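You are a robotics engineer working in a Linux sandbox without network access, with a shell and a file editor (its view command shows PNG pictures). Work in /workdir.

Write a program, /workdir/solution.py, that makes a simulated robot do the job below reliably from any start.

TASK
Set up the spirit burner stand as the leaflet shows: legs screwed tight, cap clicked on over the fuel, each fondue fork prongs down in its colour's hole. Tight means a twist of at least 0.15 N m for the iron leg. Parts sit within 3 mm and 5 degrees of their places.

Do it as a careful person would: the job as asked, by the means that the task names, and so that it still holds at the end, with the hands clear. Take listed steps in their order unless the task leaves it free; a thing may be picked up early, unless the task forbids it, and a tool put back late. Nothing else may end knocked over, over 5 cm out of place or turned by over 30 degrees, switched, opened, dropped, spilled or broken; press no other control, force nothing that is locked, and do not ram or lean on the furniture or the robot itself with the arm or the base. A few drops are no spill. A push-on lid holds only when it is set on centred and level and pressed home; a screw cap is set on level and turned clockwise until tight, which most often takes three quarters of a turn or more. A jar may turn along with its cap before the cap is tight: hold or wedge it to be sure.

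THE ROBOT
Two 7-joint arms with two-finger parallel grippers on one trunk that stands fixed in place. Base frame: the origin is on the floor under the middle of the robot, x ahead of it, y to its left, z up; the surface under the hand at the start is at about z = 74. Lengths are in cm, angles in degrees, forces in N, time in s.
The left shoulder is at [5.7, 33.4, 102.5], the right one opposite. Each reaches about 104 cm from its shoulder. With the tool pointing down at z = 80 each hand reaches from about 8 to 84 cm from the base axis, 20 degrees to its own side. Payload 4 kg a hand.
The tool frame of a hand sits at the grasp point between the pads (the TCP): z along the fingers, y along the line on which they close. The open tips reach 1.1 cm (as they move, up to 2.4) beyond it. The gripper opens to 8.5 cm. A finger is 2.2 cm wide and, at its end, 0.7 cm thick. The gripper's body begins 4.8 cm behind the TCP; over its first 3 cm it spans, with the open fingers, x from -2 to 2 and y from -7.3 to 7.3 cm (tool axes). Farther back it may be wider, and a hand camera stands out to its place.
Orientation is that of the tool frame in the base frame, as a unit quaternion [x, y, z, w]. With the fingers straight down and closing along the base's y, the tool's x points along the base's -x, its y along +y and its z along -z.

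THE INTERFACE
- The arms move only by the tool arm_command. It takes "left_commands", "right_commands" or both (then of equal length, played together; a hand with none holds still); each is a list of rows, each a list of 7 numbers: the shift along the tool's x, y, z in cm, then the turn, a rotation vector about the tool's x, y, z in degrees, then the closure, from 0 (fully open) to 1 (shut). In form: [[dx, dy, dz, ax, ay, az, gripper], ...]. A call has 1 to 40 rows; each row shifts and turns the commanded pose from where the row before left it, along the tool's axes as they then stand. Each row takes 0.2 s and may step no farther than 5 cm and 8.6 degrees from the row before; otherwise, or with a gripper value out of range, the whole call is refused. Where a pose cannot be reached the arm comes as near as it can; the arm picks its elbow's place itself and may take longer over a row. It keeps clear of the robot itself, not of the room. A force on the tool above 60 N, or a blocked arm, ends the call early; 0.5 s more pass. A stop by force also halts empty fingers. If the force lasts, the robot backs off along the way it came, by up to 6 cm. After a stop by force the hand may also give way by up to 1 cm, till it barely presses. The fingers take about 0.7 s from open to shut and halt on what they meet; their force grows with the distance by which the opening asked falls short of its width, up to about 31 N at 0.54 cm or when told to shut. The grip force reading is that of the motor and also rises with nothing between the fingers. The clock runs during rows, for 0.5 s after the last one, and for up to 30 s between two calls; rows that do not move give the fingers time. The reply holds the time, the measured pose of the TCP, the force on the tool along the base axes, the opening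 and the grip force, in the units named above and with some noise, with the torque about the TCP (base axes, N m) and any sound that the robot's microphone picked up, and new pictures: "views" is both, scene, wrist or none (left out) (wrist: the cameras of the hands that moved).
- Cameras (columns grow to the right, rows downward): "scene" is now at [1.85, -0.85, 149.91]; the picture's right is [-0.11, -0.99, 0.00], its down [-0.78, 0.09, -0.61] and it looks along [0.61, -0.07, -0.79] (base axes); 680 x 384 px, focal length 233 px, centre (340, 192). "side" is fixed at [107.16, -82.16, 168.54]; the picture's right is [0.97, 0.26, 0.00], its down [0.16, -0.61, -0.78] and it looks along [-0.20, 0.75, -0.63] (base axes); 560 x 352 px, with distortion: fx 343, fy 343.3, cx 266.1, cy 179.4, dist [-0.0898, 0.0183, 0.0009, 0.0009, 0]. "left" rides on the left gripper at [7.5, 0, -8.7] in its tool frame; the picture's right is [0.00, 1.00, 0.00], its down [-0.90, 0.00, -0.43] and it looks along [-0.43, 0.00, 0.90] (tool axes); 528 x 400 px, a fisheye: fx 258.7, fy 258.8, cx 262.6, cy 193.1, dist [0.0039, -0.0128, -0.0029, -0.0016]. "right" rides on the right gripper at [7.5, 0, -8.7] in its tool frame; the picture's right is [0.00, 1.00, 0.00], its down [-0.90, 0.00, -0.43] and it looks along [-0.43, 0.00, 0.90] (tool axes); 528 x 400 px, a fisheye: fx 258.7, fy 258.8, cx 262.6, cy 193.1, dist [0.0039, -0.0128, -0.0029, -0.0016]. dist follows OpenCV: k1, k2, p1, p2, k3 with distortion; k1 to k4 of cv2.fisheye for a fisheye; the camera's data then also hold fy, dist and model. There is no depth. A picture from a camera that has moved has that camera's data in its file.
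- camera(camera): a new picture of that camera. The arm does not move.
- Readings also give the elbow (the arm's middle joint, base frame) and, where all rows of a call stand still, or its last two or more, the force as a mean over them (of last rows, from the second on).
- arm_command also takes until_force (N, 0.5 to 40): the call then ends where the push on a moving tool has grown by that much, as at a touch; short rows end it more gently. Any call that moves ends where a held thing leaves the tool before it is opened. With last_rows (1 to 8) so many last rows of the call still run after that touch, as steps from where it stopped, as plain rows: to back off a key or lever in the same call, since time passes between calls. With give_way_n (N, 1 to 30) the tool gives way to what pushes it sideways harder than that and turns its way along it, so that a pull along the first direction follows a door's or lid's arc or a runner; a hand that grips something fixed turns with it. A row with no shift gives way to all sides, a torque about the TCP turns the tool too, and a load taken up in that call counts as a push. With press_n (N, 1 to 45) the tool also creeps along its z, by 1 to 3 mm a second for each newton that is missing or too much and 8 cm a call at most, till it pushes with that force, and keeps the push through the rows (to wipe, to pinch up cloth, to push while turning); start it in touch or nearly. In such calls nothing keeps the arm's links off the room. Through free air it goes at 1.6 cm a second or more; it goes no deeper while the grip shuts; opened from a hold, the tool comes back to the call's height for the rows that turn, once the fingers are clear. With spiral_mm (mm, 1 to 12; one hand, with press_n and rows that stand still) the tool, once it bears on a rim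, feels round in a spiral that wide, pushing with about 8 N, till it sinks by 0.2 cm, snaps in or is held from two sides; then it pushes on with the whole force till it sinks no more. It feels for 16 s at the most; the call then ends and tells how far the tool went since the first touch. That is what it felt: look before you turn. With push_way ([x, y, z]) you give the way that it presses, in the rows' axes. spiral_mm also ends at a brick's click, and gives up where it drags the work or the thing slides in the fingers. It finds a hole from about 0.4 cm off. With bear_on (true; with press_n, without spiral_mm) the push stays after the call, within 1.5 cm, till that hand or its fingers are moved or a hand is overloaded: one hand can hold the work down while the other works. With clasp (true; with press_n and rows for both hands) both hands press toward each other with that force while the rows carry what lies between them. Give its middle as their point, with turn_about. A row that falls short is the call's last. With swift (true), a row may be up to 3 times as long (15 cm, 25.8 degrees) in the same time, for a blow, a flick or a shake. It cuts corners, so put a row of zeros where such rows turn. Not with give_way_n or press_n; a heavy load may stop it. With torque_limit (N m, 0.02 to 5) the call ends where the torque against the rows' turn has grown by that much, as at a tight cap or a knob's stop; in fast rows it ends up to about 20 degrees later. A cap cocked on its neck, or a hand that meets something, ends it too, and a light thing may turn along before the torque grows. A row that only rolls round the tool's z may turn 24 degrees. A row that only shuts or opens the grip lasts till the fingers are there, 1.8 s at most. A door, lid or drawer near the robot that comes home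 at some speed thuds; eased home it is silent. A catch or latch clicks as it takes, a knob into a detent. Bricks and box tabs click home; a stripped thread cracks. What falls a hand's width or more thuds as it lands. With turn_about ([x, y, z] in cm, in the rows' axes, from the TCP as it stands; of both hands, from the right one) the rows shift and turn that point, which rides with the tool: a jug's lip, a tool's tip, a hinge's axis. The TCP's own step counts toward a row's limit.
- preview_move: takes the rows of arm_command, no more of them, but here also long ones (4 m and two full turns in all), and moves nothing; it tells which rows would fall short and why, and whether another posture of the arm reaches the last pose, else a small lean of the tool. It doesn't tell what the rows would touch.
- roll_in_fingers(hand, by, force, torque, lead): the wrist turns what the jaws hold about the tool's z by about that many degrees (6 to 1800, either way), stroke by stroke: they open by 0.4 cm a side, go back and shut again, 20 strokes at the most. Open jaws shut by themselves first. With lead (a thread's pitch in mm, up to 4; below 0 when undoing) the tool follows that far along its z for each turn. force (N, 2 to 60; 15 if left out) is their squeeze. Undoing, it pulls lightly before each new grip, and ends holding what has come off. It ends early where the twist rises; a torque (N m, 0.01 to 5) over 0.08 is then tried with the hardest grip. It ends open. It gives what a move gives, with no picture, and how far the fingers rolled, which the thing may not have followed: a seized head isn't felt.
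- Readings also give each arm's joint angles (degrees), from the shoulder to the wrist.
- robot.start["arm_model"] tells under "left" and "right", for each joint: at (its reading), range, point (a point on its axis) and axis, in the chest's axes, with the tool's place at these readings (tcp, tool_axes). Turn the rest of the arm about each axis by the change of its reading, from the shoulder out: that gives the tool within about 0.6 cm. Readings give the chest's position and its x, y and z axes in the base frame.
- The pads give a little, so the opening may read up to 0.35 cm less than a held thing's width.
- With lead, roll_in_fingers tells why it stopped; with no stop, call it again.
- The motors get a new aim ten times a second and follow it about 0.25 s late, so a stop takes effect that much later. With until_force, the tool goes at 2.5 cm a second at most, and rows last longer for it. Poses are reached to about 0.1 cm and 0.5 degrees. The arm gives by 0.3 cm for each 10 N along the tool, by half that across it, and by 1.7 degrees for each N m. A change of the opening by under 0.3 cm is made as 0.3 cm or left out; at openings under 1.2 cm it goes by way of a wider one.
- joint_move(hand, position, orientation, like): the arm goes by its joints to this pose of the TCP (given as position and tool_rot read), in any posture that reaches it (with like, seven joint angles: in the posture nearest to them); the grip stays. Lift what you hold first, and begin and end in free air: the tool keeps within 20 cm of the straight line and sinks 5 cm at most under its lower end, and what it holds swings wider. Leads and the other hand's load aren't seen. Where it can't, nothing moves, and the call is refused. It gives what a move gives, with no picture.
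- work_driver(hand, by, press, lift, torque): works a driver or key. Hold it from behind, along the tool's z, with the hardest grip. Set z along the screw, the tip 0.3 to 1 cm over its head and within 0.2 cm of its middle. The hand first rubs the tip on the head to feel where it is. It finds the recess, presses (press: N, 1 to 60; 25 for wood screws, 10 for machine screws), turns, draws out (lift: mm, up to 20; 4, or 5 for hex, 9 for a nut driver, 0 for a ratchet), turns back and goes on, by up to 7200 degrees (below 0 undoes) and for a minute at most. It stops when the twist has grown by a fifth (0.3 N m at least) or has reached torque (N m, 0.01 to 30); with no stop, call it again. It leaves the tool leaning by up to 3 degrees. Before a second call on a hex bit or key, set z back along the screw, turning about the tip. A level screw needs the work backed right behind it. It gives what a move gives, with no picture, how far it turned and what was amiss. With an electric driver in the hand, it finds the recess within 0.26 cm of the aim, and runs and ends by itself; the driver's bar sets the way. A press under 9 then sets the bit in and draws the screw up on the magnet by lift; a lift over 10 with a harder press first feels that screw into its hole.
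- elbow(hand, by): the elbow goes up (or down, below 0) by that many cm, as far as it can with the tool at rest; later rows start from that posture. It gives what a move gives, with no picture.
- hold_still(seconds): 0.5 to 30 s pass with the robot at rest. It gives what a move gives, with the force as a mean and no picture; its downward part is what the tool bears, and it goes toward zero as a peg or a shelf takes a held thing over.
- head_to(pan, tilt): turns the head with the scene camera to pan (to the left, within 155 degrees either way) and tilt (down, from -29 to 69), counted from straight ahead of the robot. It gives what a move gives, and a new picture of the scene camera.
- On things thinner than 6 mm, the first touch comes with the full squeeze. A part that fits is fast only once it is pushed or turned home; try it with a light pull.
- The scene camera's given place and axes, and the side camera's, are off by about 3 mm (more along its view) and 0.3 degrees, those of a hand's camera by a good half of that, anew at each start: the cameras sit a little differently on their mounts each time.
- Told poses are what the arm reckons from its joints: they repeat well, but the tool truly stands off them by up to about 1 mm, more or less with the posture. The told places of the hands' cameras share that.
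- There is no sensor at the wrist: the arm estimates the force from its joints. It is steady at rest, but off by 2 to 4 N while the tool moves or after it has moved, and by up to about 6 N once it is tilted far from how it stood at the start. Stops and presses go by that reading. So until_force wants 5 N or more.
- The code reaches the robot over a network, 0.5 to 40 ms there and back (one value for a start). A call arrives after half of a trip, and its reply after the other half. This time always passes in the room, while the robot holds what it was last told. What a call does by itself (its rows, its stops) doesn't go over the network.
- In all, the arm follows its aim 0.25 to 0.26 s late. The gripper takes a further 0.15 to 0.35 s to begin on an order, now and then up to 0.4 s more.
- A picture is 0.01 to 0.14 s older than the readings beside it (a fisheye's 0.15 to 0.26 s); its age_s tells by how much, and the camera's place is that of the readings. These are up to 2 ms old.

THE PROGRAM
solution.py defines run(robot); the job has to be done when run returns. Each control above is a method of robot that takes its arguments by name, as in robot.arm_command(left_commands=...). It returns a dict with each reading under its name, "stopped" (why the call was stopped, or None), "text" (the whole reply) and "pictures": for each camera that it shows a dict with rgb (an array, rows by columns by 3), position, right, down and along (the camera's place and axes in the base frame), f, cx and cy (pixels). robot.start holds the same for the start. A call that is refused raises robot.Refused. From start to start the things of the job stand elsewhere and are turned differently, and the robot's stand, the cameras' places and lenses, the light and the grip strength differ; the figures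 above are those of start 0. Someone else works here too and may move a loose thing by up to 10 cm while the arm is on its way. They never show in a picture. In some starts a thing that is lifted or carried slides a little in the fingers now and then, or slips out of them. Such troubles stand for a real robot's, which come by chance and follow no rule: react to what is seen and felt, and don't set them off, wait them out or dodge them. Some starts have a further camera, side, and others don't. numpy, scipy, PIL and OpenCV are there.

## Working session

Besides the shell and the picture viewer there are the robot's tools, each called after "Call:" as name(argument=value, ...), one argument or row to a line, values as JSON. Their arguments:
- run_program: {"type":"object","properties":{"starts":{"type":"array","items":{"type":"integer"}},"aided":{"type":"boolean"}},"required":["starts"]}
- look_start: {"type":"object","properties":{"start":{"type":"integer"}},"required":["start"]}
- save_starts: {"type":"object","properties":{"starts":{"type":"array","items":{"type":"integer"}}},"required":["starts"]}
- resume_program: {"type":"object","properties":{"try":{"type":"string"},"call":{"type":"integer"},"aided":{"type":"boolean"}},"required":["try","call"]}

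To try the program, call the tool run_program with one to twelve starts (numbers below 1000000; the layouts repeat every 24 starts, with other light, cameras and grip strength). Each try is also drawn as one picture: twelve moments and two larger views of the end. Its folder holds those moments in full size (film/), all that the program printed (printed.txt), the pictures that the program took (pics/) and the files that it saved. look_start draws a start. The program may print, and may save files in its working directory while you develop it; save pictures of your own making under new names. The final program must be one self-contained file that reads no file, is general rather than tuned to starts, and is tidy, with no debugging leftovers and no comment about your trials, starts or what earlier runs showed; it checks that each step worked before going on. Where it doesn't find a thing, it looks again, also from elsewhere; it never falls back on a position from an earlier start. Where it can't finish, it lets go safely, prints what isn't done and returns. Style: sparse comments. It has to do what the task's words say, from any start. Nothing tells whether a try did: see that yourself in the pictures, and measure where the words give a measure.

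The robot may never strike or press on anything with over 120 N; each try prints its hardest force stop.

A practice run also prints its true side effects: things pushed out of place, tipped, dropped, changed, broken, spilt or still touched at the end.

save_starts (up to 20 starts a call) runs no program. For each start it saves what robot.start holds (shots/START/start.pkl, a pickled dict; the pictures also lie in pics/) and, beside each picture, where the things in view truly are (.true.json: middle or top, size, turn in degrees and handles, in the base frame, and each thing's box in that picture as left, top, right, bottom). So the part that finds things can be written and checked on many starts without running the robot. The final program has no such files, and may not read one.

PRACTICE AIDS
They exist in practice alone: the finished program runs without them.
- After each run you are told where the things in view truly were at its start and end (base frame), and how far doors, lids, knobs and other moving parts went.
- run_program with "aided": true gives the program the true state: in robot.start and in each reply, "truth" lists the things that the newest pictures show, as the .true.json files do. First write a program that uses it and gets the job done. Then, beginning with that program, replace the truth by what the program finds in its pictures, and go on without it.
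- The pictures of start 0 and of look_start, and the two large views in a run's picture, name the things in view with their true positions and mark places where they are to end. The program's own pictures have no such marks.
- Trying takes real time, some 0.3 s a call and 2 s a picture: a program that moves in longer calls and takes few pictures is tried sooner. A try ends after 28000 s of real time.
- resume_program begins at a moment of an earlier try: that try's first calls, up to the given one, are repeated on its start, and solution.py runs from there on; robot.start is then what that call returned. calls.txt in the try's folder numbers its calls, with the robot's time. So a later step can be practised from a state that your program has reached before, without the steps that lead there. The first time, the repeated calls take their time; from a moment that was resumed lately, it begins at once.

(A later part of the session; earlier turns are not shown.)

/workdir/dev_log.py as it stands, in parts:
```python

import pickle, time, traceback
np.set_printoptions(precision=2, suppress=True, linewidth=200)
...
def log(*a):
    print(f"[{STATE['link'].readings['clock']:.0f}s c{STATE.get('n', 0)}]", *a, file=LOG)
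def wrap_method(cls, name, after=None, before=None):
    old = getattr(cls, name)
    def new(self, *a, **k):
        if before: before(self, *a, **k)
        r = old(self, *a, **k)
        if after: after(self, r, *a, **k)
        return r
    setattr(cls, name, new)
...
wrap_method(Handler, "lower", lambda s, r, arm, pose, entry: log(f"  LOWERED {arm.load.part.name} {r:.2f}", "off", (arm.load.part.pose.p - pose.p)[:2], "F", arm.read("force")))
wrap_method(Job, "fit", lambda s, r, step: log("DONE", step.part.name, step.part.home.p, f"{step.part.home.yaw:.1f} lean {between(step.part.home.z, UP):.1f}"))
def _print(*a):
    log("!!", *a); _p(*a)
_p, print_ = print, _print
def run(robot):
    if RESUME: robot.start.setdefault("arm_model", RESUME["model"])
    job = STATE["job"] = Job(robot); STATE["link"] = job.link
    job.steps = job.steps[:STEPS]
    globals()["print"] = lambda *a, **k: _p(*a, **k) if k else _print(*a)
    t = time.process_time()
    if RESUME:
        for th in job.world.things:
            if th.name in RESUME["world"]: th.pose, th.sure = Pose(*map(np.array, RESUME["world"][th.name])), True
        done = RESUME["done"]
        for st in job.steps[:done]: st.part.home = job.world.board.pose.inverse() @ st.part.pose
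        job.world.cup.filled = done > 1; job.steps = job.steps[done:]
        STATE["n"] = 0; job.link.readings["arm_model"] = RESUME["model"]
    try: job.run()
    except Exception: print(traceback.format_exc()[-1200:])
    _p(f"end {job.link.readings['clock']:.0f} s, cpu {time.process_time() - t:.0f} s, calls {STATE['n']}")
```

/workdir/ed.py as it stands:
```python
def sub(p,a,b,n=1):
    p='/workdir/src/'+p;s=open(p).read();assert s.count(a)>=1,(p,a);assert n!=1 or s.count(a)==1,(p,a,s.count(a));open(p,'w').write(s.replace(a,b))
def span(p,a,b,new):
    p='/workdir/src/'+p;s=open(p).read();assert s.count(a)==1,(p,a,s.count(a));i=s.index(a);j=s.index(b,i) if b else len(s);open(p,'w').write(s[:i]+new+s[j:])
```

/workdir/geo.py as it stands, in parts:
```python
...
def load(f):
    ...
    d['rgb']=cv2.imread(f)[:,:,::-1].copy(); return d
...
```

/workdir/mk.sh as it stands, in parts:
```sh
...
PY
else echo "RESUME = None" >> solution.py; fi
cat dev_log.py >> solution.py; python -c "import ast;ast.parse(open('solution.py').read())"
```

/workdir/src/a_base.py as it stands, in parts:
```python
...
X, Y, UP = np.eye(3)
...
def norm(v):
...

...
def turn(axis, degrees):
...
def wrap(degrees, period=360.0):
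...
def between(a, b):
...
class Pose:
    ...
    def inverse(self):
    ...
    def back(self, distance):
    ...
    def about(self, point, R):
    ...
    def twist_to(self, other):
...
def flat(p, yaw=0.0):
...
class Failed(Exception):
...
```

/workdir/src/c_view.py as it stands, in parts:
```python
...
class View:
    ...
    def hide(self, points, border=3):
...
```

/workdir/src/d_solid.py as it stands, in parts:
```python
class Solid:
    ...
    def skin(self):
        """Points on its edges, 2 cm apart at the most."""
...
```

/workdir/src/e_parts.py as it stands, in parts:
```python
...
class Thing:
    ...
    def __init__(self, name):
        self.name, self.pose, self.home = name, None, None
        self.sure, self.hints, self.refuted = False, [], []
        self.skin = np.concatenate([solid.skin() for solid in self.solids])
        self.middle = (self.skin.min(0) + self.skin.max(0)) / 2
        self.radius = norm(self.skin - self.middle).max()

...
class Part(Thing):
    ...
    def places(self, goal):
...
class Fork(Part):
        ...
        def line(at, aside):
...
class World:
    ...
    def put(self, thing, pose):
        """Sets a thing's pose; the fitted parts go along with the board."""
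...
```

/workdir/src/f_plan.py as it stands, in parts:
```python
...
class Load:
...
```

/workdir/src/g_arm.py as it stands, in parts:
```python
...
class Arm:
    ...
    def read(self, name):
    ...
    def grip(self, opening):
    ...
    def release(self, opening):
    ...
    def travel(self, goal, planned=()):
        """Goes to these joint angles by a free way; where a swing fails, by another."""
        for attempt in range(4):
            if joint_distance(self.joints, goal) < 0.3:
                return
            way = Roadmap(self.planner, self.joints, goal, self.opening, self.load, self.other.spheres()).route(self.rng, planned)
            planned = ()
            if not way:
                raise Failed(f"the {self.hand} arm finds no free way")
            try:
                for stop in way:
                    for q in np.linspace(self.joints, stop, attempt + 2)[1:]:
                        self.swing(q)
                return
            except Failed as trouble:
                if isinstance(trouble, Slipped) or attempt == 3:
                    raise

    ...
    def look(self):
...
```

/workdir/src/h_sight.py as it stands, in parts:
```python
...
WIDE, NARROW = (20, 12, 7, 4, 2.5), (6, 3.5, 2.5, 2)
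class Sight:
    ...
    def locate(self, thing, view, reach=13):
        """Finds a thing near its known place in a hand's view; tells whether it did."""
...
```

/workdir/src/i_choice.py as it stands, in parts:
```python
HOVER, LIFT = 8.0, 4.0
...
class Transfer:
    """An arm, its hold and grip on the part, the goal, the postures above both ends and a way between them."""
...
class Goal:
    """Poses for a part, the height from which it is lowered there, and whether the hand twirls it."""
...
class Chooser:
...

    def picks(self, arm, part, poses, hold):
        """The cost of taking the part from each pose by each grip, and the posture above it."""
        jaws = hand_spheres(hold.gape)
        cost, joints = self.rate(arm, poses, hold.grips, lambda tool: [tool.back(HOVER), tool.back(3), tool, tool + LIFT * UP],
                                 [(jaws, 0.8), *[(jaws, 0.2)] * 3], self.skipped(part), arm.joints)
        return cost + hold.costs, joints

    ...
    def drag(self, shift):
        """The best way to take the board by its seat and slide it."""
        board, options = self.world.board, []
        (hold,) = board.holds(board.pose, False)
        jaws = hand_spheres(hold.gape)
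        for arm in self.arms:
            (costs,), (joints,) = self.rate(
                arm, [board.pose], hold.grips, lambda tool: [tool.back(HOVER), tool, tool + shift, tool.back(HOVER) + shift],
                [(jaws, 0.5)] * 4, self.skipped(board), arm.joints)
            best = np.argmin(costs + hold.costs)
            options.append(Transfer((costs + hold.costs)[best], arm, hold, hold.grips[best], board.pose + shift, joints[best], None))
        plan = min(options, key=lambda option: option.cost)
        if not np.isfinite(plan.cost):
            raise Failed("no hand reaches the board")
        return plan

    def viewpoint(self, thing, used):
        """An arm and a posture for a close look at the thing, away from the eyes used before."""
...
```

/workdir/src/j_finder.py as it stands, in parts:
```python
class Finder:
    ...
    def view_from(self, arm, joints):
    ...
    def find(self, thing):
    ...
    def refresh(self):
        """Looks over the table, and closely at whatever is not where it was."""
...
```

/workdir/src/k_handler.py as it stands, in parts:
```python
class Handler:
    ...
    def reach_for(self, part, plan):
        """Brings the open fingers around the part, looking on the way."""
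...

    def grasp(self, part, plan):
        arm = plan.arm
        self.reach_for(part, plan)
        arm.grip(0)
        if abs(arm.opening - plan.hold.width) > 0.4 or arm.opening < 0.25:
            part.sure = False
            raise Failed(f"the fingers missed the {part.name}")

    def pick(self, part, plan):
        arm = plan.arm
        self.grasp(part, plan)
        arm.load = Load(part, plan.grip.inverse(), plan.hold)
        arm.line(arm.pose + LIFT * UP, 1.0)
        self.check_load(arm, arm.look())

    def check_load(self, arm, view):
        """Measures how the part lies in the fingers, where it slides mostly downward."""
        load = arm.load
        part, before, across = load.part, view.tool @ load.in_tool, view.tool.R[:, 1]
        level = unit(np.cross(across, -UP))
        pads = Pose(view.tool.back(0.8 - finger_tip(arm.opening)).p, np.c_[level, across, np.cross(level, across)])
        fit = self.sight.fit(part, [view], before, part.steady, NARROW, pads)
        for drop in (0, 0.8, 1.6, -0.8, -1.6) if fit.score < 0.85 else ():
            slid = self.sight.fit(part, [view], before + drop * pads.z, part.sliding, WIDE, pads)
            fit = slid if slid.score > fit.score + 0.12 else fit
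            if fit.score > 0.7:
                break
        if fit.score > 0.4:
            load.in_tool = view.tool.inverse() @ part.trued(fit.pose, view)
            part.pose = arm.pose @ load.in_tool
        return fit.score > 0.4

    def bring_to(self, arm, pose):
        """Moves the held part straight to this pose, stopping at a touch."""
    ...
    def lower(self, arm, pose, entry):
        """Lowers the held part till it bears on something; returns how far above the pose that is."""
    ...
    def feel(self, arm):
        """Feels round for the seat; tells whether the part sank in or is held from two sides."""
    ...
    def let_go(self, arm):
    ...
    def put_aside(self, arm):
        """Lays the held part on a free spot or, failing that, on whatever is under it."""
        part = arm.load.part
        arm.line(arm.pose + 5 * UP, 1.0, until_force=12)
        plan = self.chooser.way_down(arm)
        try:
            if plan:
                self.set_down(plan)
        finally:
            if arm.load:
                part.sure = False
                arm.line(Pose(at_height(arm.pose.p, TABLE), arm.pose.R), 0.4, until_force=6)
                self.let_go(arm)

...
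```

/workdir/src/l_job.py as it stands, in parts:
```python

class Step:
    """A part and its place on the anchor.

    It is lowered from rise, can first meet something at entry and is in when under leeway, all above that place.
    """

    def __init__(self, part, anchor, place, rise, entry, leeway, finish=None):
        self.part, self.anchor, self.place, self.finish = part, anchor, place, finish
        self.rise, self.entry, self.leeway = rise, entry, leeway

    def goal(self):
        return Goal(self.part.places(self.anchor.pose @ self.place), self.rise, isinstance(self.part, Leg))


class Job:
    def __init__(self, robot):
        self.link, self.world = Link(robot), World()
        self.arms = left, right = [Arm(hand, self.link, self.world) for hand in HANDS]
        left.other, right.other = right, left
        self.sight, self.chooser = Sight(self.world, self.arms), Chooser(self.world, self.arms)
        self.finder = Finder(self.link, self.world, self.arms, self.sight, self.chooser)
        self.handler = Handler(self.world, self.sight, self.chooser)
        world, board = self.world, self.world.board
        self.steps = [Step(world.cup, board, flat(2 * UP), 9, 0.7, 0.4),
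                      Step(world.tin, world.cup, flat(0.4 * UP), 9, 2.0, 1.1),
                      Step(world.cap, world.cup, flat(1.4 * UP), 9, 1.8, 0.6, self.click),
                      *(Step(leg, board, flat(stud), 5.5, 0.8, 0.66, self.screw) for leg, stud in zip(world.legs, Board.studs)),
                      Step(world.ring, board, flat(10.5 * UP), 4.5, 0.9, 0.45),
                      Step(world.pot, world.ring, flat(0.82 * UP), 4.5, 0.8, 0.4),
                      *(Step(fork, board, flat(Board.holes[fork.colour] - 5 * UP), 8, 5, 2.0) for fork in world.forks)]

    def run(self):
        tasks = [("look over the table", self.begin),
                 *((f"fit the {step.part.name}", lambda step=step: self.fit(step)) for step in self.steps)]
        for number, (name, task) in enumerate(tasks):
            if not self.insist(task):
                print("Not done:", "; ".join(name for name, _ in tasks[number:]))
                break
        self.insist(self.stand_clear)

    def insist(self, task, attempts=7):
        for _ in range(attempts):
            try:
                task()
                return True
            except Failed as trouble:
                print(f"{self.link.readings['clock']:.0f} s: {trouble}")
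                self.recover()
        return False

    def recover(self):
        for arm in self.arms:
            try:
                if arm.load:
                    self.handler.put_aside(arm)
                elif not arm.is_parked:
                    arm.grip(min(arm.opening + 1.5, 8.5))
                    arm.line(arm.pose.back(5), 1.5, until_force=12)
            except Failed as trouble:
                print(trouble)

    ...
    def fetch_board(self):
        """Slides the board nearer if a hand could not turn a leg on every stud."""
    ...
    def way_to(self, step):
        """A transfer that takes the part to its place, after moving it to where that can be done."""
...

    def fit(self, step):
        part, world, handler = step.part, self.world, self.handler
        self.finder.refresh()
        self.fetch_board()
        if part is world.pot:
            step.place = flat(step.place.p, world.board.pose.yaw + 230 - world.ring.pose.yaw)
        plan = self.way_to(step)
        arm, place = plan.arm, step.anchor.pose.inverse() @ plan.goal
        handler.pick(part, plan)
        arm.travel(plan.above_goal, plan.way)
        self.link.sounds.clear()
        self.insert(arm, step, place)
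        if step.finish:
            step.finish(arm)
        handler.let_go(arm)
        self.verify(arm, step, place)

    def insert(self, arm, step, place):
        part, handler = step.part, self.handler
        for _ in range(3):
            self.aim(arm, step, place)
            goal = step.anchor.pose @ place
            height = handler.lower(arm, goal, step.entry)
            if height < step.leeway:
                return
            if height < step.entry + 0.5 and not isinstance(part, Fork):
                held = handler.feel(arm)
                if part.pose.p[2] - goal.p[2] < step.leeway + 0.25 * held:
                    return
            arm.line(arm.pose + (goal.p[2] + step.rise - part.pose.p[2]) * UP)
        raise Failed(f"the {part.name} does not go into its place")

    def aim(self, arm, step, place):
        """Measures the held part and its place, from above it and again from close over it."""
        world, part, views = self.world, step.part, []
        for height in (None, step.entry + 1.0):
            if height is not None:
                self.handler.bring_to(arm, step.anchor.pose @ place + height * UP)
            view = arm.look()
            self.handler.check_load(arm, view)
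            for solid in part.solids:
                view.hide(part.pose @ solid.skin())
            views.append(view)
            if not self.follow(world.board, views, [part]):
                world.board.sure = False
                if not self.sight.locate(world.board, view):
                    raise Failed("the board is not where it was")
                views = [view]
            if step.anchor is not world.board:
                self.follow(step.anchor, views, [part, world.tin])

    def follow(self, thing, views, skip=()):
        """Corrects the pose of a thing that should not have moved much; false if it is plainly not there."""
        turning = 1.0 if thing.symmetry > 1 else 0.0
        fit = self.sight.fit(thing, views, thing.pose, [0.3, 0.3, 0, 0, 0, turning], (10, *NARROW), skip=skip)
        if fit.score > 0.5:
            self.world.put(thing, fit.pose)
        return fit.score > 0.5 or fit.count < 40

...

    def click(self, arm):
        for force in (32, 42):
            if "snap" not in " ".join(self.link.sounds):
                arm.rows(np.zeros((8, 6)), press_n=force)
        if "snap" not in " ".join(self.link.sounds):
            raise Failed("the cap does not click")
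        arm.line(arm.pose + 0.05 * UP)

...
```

```bash
cd /workdir && python - <<'EOF'
from ed import *
span('l_job.py','class Step:','class Job:','''class Step:
    """A part and its place on the anchor.

    It is lowered from rise, can first meet something at entry and is in when under leeway, all above that place.
    """

    def __init__(self, part, anchor, place, rise, entry, leeway, finish=None):
        self.part, self.anchor, self.place, self.finish = part, anchor, place, finish
        self.rise, self.entry, self.leeway = rise, entry, leeway
        self.inserted = self.finished = False

    @property
    def pose(self):
        return self.anchor.pose @ self.place

    def goal(self):
        return Goal(self.part.places(self.pose), self.rise, isinstance(self.part, Leg))

    def is_met(self, extra_height=0.0):
        """Whether the part, as last seen, is in its place."""
        part, off = self.part, self.pose.inverse() @ self.part.pose
        return (norm(off.p[:2]) < part.tolerance and abs(off.p[2]) < part.tolerance + extra_height
                and between(off.z, UP) < 10 and abs(wrap(off.yaw, part.symmetry)) < 4.5)


''')
span('l_job.py','    def run(self):','    def recover(self):','''    def run(self):
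        tasks = [("look over the table", self.begin),
                 *((f"fit the {step.part.name}", lambda step=step: self.fit(step)) for step in self.steps),
                 ("check the stand", self.review)]
        for number, (name, task) in enumerate(tasks):
            if not self.insist(task):
                print("Not done:", "; ".join(name for name, _ in tasks[number:]))
                break
        self.insist(self.stand_clear)

    def insist(self, task, attempts=8):
        for _ in range(attempts):
            try:
                task()
                return True
            except Exception as trouble:
                print(f"{self.link.readings['clock']:.0f} s: {trouble}")
                self.recover()
        return False

''')
sub('l_job.py','''            except Failed as trouble:
                print(trouble)''','''            except Exception as trouble:
                print(trouble)''')
span('l_job.py','    def fit(self, step):','    def follow(self, thing','''    def fit(self, step):
        part, world, handler = step.part, self.world, self.handler
        self.finder.refresh()
        self.fetch_board()
        self.finder.find(part)
        if part is world.pot:
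            step.place = flat(step.place.p, world.board.pose.yaw + 230 - world.ring.pose.yaw)
        if step.finished and step.is_met():
            return self.fasten(step)
        step.inserted, step.finished = step.inserted and step.is_met(step.leeway), False
        plan = self.way_to(step)
        arm, step.place = plan.arm, step.anchor.pose.inverse() @ plan.goal
        if step.inserted:
            handler.take(part, plan)
        else:
            handler.pick(part, plan)
            arm.travel(plan.above_goal, plan.way)
            self.link.sounds.clear()
            self.insert(arm, step)
        try:
            step.inserted = True
            if step.finish:
                step.finish(arm)
            step.finished = True
        finally:
            handler.let_go(arm)
        self.verify(step, arm.look())

    def insert(self, arm, step):
        part, handler = step.part, self.handler
        for _ in range(3):
            self.aim(arm, step)
            height = handler.lower(arm, step.pose, step.entry)
            if height < step.leeway:
                return
            if height < step.entry + 0.5 and not isinstance(part, Fork):
                held = handler.feel(arm)
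                if part.pose.p[2] - step.pose.p[2] < step.leeway + 0.25 * held:
                    return
            arm.line(arm.pose + (step.pose.p[2] + step.rise - part.pose.p[2]) * UP)
        raise Failed(f"the {part.name} does not go into its place")

    def aim(self, arm, step):
        """Measures the held part and its place, from above it and again from close over it."""
        world, part, anchor, views = self.world, step.part, step.anchor, []
        for height in (None, step.entry + 1.0):
            if height is not None:
                self.handler.bring_to(arm, step.pose + height * UP)
            view = arm.look()
            self.handler.check_load(arm, view)
            for solid in part.solids:
                view.hide(part.pose @ solid.skin())
            views.append(view)
            if not self.follow(world.board, views, [part]):
                world.board.sure = False
                if not self.sight.locate(world.board, view):
                    raise Failed("the board is not where it was")
                views = [view]
            if anchor is not world.board:
                fit = self.sight.fit(anchor, views, world.board.pose @ anchor.home, [0.06, 0.06, 0, 0, 0, 0], (2.5, 2), skip=[part])
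                anchor.pose = fit.pose if fit.score > 0.5 else anchor.pose

''')
span('l_job.py','    def follow(self, thing','    def click(self, arm):','''    def follow_board(self, views, skip=()):
        """Corrects the board's pose, which should not have changed much; false if it is plainly not there."""
        board = self.world.board
        fit = self.sight.fit(board, views, board.pose, [0.3, 0.3, 0, 0, 0, 1], (10, *NARROW), skip=skip)
        if fit.score > 0.5:
            self.world.put(board, fit.pose)
        return fit.score > 0.5 or fit.count < 40

    def fasten(self, step):
        """From now on the part goes along with the board."""
        part = step.part
        part.pose = part.pose if isinstance(part, (Pot, Fork)) else step.pose
        part.home = self.world.board.pose.inverse() @ part.pose

    def verify(self, step, view=None):
        """Checks by sight that the part has stayed in its place; returns the view that shows it."""
        part, used = step.part, []
        for _ in range(4):
            part.pose, part.home = step.pose, None
            if view is None:
                arm, joints = self.chooser.viewpoint(part, used)
                if arm is None:
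                    break
                view = self.finder.view_from(arm, joints)
            if self.follow_board([view]):
                part.pose = step.pose
                if self.sight.locate(part, view, 0) and step.is_met():
                    self.fasten(step)
                    return view
            used.append(view.pose.p)
            view = None
        part.sure = self.world.board.sure = False
        raise Failed(f"the {part.name} is not seen in its place")

    def review(self):
        """Looks again at the parts that stand loose, and refits any that has left its place."""
        view = None
        for step in self.steps:
            if step.part.home is None:
                view = self.fit(step)
            elif isinstance(step.part, (Pot, Fork)):
                view = self.verify(step, view)

''')
sub('l_job.py','if not self.follow(world.board, views, [part]):','if not self.follow_board(views, [part]):')
sub('l_job.py','8, 5, 2.0) for fork','8, 5, 2.0, self.prop) for fork')
s=open('src/l_job.py').read()
s+='''
    def prop(self, arm):
        """Leans the fork on the side of the hole where its points are, so that it stays upright."""
        fork = arm.load.part.pose
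        moved = fork + 0.3 * fork.R[:, 0] + 0.05 * UP
        self.handler.bring_to(arm, moved.about(moved.p, turn(fork.R[:, 1], 2)))
'''
open('src/l_job.py','w').write(s)

sub('k_handler.py','''    def grasp(self, part, plan):
        arm = plan.arm
        self.reach_for(part, plan)
        arm.grip(0)
        if abs(arm.opening - plan.hold.width) > 0.4 or arm.opening < 0.25:
            part.sure = False
            raise Failed(f"the fingers missed the {part.name}")

    def pick(self, part, plan):
        arm = plan.arm
        self.grasp(part, plan)
        arm.load = Load(part, plan.grip.inverse(), plan.hold)
        arm.line''','''    def grasp(self, part, plan):
        arm = plan.arm
        part.spoilt.append(plan.grip)
        self.reach_for(part, plan)
        arm.grip(0)
        if abs(arm.opening - plan.hold.width) > 0.4 or arm.opening < 0.25:
            part.sure = False
            raise Failed(f"the fingers missed the {part.name}")
        part.spoilt.pop()

    def take(self, part, plan):
        self.grasp(part, plan)
        plan.arm.load = Load(part, plan.grip.inverse(), plan.hold)

    def pick(self, part, plan):
        arm = plan.arm
        self.take(part, plan)
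        arm.line''')
sub('k_handler.py','''        load = arm.load
        arm.release(min(load.hold.width + load.part.play, load.hold.gape))
        arm.line(arm.pose.back(HOVER - 2), 1.5)''','''        load = arm.load
        if load:
            arm.release(min(load.hold.width + load.part.play, load.hold.gape))
            arm.line(arm.pose.back(HOVER - 2), 1.5)''')
sub('k_handler.py','''            if arm.load:
                part.sure = False
                arm.line''','''            if arm.load:
                part.sure = False
                arm.line''')
sub('e_parts.py','self.sure, self.hints, self.refuted = False, [], []','self.sure, self.hints, self.refuted, self.spoilt = False, [], [], []')
sub('i_choice.py','''    def picks(self, arm, part, poses, hold):''','''    def grip_costs(self, part, hold):
        """Grips like those that have failed cost more."""
        return hold.costs + [sum(norm(grip.twist_to(bad)) < 25 for bad in part.spoilt) ** 2 / 2 for grip in hold.grips]

    def picks(self, arm, part, poses, hold):''')
sub('i_choice.py','return cost + hold.costs, joints','return cost + self.grip_costs(part, hold), joints')
sub('i_choice.py','''            best = np.argmin(costs + hold.costs)
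            options.append(Transfer((costs + hold.costs)[best],''','''            costs = costs + self.grip_costs(board, hold)
            best = np.argmin(costs)
            options.append(Transfer(costs[best],''')
sub('g_arm.py','''            if not way:
                raise Failed(f"the {self.hand} arm finds no free way")
            try:
                for stop in way:''','''            try:
                if not way:
                    raise Failed(f"the {self.hand} arm finds no free way")
                for stop in way:''')
s=open('dev_log.py').read()
s=s.replace("job.world.cup.filled = done > 1; job.steps = job.steps[done:]","job.steps = job.steps[done:]")
s=s.replace('''wrap_method(Job, "fit", lambda s, r, step: log("DONE"''','''wrap_method(Job, "fasten", lambda s, r, step: log("DONE"''')
s=s.replace('''    log("!!", *a); _p(*a)''','''    log("!!", *a); _p(*a)
    e = sys.exc_info()[1]
    if e is not None and not isinstance(e, Failed): log(traceback.format_exc()); _p("BUG", traceback.format_exc()[-500:])''').replace("import pickle, time, traceback","import pickle, sys, time, traceback")
open('dev_log.py','w').write(s)
EOF
grep -n "filled" src/*.py dev_log.py; ./mk.sh 12; cat src/c_view.py | sed -n 1,204p
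```

```text
MOUNT = Pose([7.505, 0, -8.74], np.array([[0, 1, 0], [-0.9028, 0, -0.43], [-0.43, 0, 0.9028]]).T)
MOUNT.R = Rotation.from_matrix(MOUNT.R).as_matrix()


def finger_tip(opening):
    """How far the finger tips reach beyond the TCP."""
    return np.interp(opening, [0, 1.7, 3.4, 5.1, 6.8, 8.5], [2.42, 2.42, 2.3, 2.06, 1.67, 1.1])


def box_edges(low, high, count=7):
    grid = np.array(list(itertools.product(np.linspace(0, 1, count), repeat=3)))
    grid = grid[((grid == 0) | (grid == 1)).sum(1) >= 2]
    return np.array(low) + grid * (np.array(high) - np.array(low))


class View:
    """One picture with its camera's geometry; a hand's view knows the tool's pose too."""

    def __init__(self, picture, mount=MOUNT, opening=None):
        self.rgb = np.asarray(picture["rgb"], np.float32)[..., :3]
        axes = np.array([picture["right"], picture["down"], picture["along"]], float).T
        self.pose = Pose(picture["position"], Rotation.from_matrix(axes).as_matrix())
        self.focal = vec(picture["f"], picture.get("fy", picture["f"]))
        self.centre = vec(picture["cx"], picture["cy"])
        self.lens = picture["dist"] if picture.get("model") == "fisheye" else None
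        self.free = np.zeros(self.rgb.shape[:2], np.uint8)
        self.free[2:-2, 2:-2] = 1
        self.tool = None
        if self.lens is not None:
            rows, columns = np.indices(self.free.shape)
            self.free[np.hypot(columns - self.centre[0], rows - self.centre[1]) > 262] = 0
            self.tool = self.pose @ MOUNT.inverse()
            self.pose = self.tool @ mount
            if opening is not None:
                self.hide_gripper(opening)

    def bent(self, angle):
        return angle * np.polyval([*self.lens[::-1], 1], angle * angle)

    def project(self, points):
        local = (np.asarray(points, float) - self.pose.p) @ self.pose.R
        if self.lens is None:
            return self.centre + self.focal * local[..., :2] / np.maximum(local[..., 2:], 1e-3)
        off = norm(local[..., :2]) + 1e-12
        angle = np.minimum(np.arctan2(off, local[..., 2]), 1.6)
        return self.centre + self.focal * local[..., :2] * (self.bent(angle) / off)[..., None]

    def rays(self, pixels):
        off = (np.asarray(pixels, float) - self.centre) / self.focal
        if self.lens is None:
            return unit(np.concatenate([off, np.ones_like(off[..., :1])], -1)) @ self.pose.R.T
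        angle = radius = norm(off)[..., None] + 1e-9
        for _ in range(8):
            angle = angle * radius / self.bent(angle)
        return np.concatenate([off / radius * np.sin(angle), np.cos(angle)], -1) @ self.pose.R.T

    def on_level(self, pixels, z):
        rays = self.rays(pixels)
        return self.pose.p + rays * (z - self.pose.p[2]) / np.minimum(rays[..., 2:], -1e-3)

    def sample(self, image, pixels):
        grid = np.clip(pixels, -9, 9999).astype(np.float32)
        shape, count = grid.shape[:-1], grid.size // 2
        grid = np.resize(grid, (count // 256 + 1, 256, 2))
        values = cv2.remap(image, grid, None, cv2.INTER_LINEAR).reshape(-1, *image.shape[2:])
        return values[:count].reshape(shape + image.shape[2:])

    def sees(self, pixels):
        return self.sample(self.free, pixels) > 0

    def hide(self, points, border=3):
        hull = cv2.convexHull(np.round(self.project(points)).astype(np.int32).clip(-3000, 3000))
        cv2.fillConvexPoly(self.free, hull, 0)
        cv2.polylines(self.free, [hull], True, 0, 2 * border + 1)

    def hide_gripper(self, opening):
        half, tip = opening / 2, finger_tip(opening)
        root = box_edges([-1.95, 0.6, -8], [1.95, 2.0, -7.5])
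        knuckle = box_edges([-1.95, half + 0.3, tip - 5.2], [1.95, half + 1.4, tip - 4.1])
        link = box_edges([-1.4, half + 1, tip - 5.6], [1.4, half + 3.2, tip - 4.2])
        parts = (box_edges([-1.1, half, tip - 3.8], [1.1, half + 0.8, tip]),
                 box_edges([-0.7, half + 0.5, tip - 4.5], [0.8, half + 1.5, tip - 0.9]),
                 np.r_[root, knuckle], np.r_[root + [0, 4.5, 0], link], np.r_[root, link],
                 box_edges([-1.7, 0, -8], [1.7, 2.6, -4.8]))
        for part, side in itertools.product(parts, (1, -1)):
            self.hide(self.tool @ (part * [1, side, 1]))


BRIGHT = vec(1, 1, 1) / 3
DARK = -BRIGHT


def edge(points, tangent, outward, tone):
    """Edge samples, one row each; a tone, or any of up to three, weighs the colours so that the inside is higher."""
    return np.hstack(np.broadcast_arrays(np.asarray(points, float), tangent, outward, *np.resize(tone, (3, 3))))


def moved(edges, pose):
    return np.c_[pose @ edges[:, :3], edges[:, 3:6] @ pose.R.T, edges[:, 6:9] @ pose.R.T, edges[:, 9:]]


def segment(a, b, outward, tone, spacing=0.4):
    a, b = np.array(a, float), np.array(b, float)
    parts = np.linspace(0, 1, max(2, int(norm(b - a) / spacing) + 1))[:, None]
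    return edge(a + parts * (b - a), unit(b - a), outward, tone)


def circle(radius, z, tone, centre=(0, 0), count=72, inward=False):
    out = heading(np.arange(count) * 360 / count)
    return edge(vec(*centre, z) + radius * out, np.cross(UP, out), -out if inward else out, tone)


def facing(edges, eye):
    """The cosine between each edge's outward way and the way to the eye."""
    return (unit(eye - edges[:, :3]) * edges[:, 6:9]).sum(1)


def wall(top, depth, eye):
    """The outline of a wall below its top edge: its foot where it faces the eye."""
    edges = top.copy()
    edges[facing(top, eye) > 0, 2] -= depth
    return edges


def wire(a, b, width, eye, spacing=0.3):
    """A thin shiny line, lighter or darker than what is behind it; it has no tone."""
    return segment(a, b, width * unit(np.cross(np.subtract(b, a), eye - np.array(a))), (0, 0, 0), spacing)


def edge_profiles(view, edges, pose, reach):
    """How sharply the tone falls outward across each edge, within reach pixels of it."""
    points = pose @ edges[:, :3]
    pixels = view.project(points)
    along = unit(view.project(points + 0.01 * edges[:, 3:6] @ pose.R.T) - pixels)
    normal = along[:, ::-1] * [1, -1]
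    out = 100 * (normal * (view.project(points + 0.01 * edges[:, 6:9] @ pose.R.T) - pixels)).sum(1)
    normal *= np.where(out < 0, -1, 1)[:, None]
    steps = np.arange(-reach - 3, reach + 3.1, 0.5)
    track = pixels[:, None] + steps[:, None] * normal[:, None]

    def across(track, along):
        return sum(view.sample(view.rgb, track + k * along[:, None]) for k in (-1, 0, 1)) / 3

    colours = across(track, along)
    tones = colours @ edges[:, 9:18].reshape(-1, 3, 3).transpose(0, 2, 1)
    fall = -5 * ndimage.gaussian_filter1d(tones, 1.6, axis=1, order=1, mode="nearest").min(2)
    thin = np.flatnonzero(~edges[:, 9:12].any(1))
    if len(thin):
        aside = (np.maximum(np.abs(out[thin]), 1.6)[:, None] * normal[thin])[:, None]
        left, right = (across(track[thin] + k * aside, along[thin]) for k in (1, -1))
        odd = np.minimum(norm(colours[thin] - left), norm(colours[thin] - right)) - norm(left - right) / 2
        width = np.clip(np.median(np.abs(out[thin])) * 0.6, 1, 5)
        fall[thin] = ndimage.gaussian_filter1d(np.maximum(odd, 0), width, axis=1, mode="nearest")
    level = ndimage.uniform_filter1d(colours.mean(2), 11, axis=1)
    fall = fall / (level + 25) * view.sees(track)
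    return pixels, normal, steps[6:-6], fall[:, 6:-6], view.sees(pixels)


def nudged(pose, x, frame):
    """The pose shifted (cm) and turned (degrees) along the axes of a frame and about its origin."""
    return pose.about(frame.p, Rotation.from_rotvec(frame.R @ x[3:6], degrees=True).as_matrix()) + frame.R @ x[:3]


class Fit:
    """Moves a model until its edges lie on those in the views; slack is the spread allowed in the frame."""

    def __init__(self, views, outline, pose, slack, reaches, frame, in_sight=None):
        spread = np.maximum(np.r_[slack, 0.2], 1e-5)
        x = np.zeros(7)
        self.pose, self.shift, self.spread = pose, x[:6], spread[:6]
        for reach in reaches:
            rows = [self.measure(view, outline, pose, x, frame, reach, in_sight) for view in views]
            J, miss, weight, self.edges = (np.concatenate(part) for part in zip(*rows))
            self.count = len(miss)
            if self.count < 12:
                self.score = 0.0
                return
            step = np.zeros(7)
            for scale in np.geomspace(max(reach / 2, 0.6), max(reach / 6, 0.45), 7):
                w = weight / (1 + ((miss - J @ step) / scale) ** 2) ** 2
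                H = J.T @ (J * w[:, None]) + np.diag(spread ** -2.0)
                step = np.linalg.solve(H, J.T @ (w * miss) - x / spread ** 2)
            x = x + step
            self.found = (np.abs(miss - J @ step) < 1.0) & (weight > 0.15)
            self.pose, self.score = nudged(pose, x, frame), self.found.mean()
            self.shift, self.spread = x[:6], np.sqrt(np.diag(np.linalg.inv(H)))[:6]

    @staticmethod
    def measure(view, outline, start, x, frame, reach, in_sight):
        pose = nudged(start, x, frame)
        edges = outline(pose.inverse() @ view.pose.p)
        pixels, normal, steps, fall, seen = edge_profiles(view, edges, pose, reach)
        if in_sight is not None:
            seen &= in_sight(pose @ edges[:, :3], view.pose.p)
        peaks = np.where((fall[:, 1:-1] >= fall[:, :-2]) & (fall[:, 1:-1] > fall[:, 2:]), fall[:, 1:-1], 0)
        best = 1 + np.argmax(peaks / (1 + (steps[1:-1] / reach) ** 2), 1)
        row = np.arange(len(edges))
        a, b, c = fall[row, best - 1], fall[row, best], fall[row, best + 1]
        miss = steps[best] + np.clip(0.25 * (a - c) / np.minimum(a - 2 * b + c, -1e-9), -0.3, 0.3) - x[6]
        strength = np.maximum(peaks[row, best - 1], 0)
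        J = [((view.project(nudged(start, x + 0.01 * d, frame) @ edges[:, :3]) - pixels) * normal).sum(1) * 100
             for d in np.eye(7)[:6]]
        weight = strength ** 2 / (strength ** 2 + 0.1 ** 2)
        return np.c_[np.array(J).T, np.ones(len(edges))][seen], miss[seen], weight[seen], edges[seen]
```

```bash
cd /workdir && python - <<'EOF'
from ed import *
span('l_job.py','        self.finder.find(part)\n        if part is world.pot:','    def insert(self','''        if part is world.pot:
            step.place = flat(step.place.p, world.board.pose.yaw + 230 - world.ring.pose.yaw)
        part.hints += [step.pose] * step.finished
        self.finder.find(part)
        if step.finished and step.is_met():
            return self.fasten(step)
        step.finished, on_stud = False, isinstance(part, Leg) and step.is_met(step.leeway)
        plan = self.way_to(step)
        arm, step.place = plan.arm, step.anchor.pose.inverse() @ plan.goal
        if on_stud:
            handler.take(part, plan)
        else:
            handler.pick(part, plan)
            arm.travel(plan.above_goal, plan.way)
            self.link.sounds.clear()
            self.insert(arm, step)
        if step.finish:
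            step.finish(arm)
        step.finished = True
        handler.let_go(arm)
        self.verify(step, arm.look())

''')
sub('l_job.py','self.inserted = self.finished = False','self.finished = False')
sub('l_job.py','''                if arm.load:
                    self.handler.put_aside(arm)
                elif not arm.is_parked:
                    arm.grip(''','''                if arm.load and arm.opening < arm.load.hold.width + 0.4:
                    self.handler.put_aside(arm)
                elif not arm.is_parked:
                    arm.release(''')
sub('k_handler.py','''        if load:
            arm.release(min(load.hold.width + load.part.play, load.hold.gape))
            arm.line(arm.pose.back(HOVER - 2), 1.5)''','''        arm.release(min(load.hold.width + load.part.play, load.hold.gape))
        arm.line(arm.pose.back(HOVER - 2), 1.5)''')
EOF
./mk.sh 12; ls runs | tail -5; cat reg.py
```

```text
024_start5
024_start6
024_start7
024_start8
024_start9
from vw import *
def all_records(name,kinds=('locate','fit'),pat='runs/02[04]_*'):
    f=f'/tmp/reg_{name}_{abs(hash(pat))%1}.pkl'
    out=[]
    for d in sorted(glob.glob(pat)):
        seen=set()
        for r in records(d[5:]):
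            if name in r['name'] and r['kind'] in kinds and (r['n'],r['name']) not in seen:
                seen.add((r['n'],r['name']));r['run']=d[5:];r.pop('truth',None);out.append(r)
    return out
def refit(r,slack=None,reaches=NARROW):
    w,t=world_of(r);v=view_of(r);pose=Pose(*r['pose'])
    if t is w.cup and w.tin.pose is not None and norm(w.tin.pose.p-pose.p)<2: t.filled=r['n']>0 and norm(w.cap.pose.p-pose.p)<12
    return v,Sight(w).fit(t,[v],pose,t.slack if slack is None else slack,reaches,skip=[w.tin] if t is w.cup else ())
if __name__=='__main__':
    R=all_records(sys.argv[1]);F=[]
    for r in R:
        v,f=refit(r);F.append((f.score,r,v,f))
    F.sort(key=lambda a:a[0]);s=np.array([a[0] for a in F]);print(len(s),np.percentile(s,[0,5,25,50,75]))
    k=int(sys.argv[2]) if len(sys.argv)>2 else 1
    mont([draw(v,f.pose,f.edges,getattr(f,'found',None),f"{r['run']} {r['n']} {r['kind']} {f.score:.2f}",480) for _,r,v,f in F[:12*k:k]],'v/a.png',4)
```

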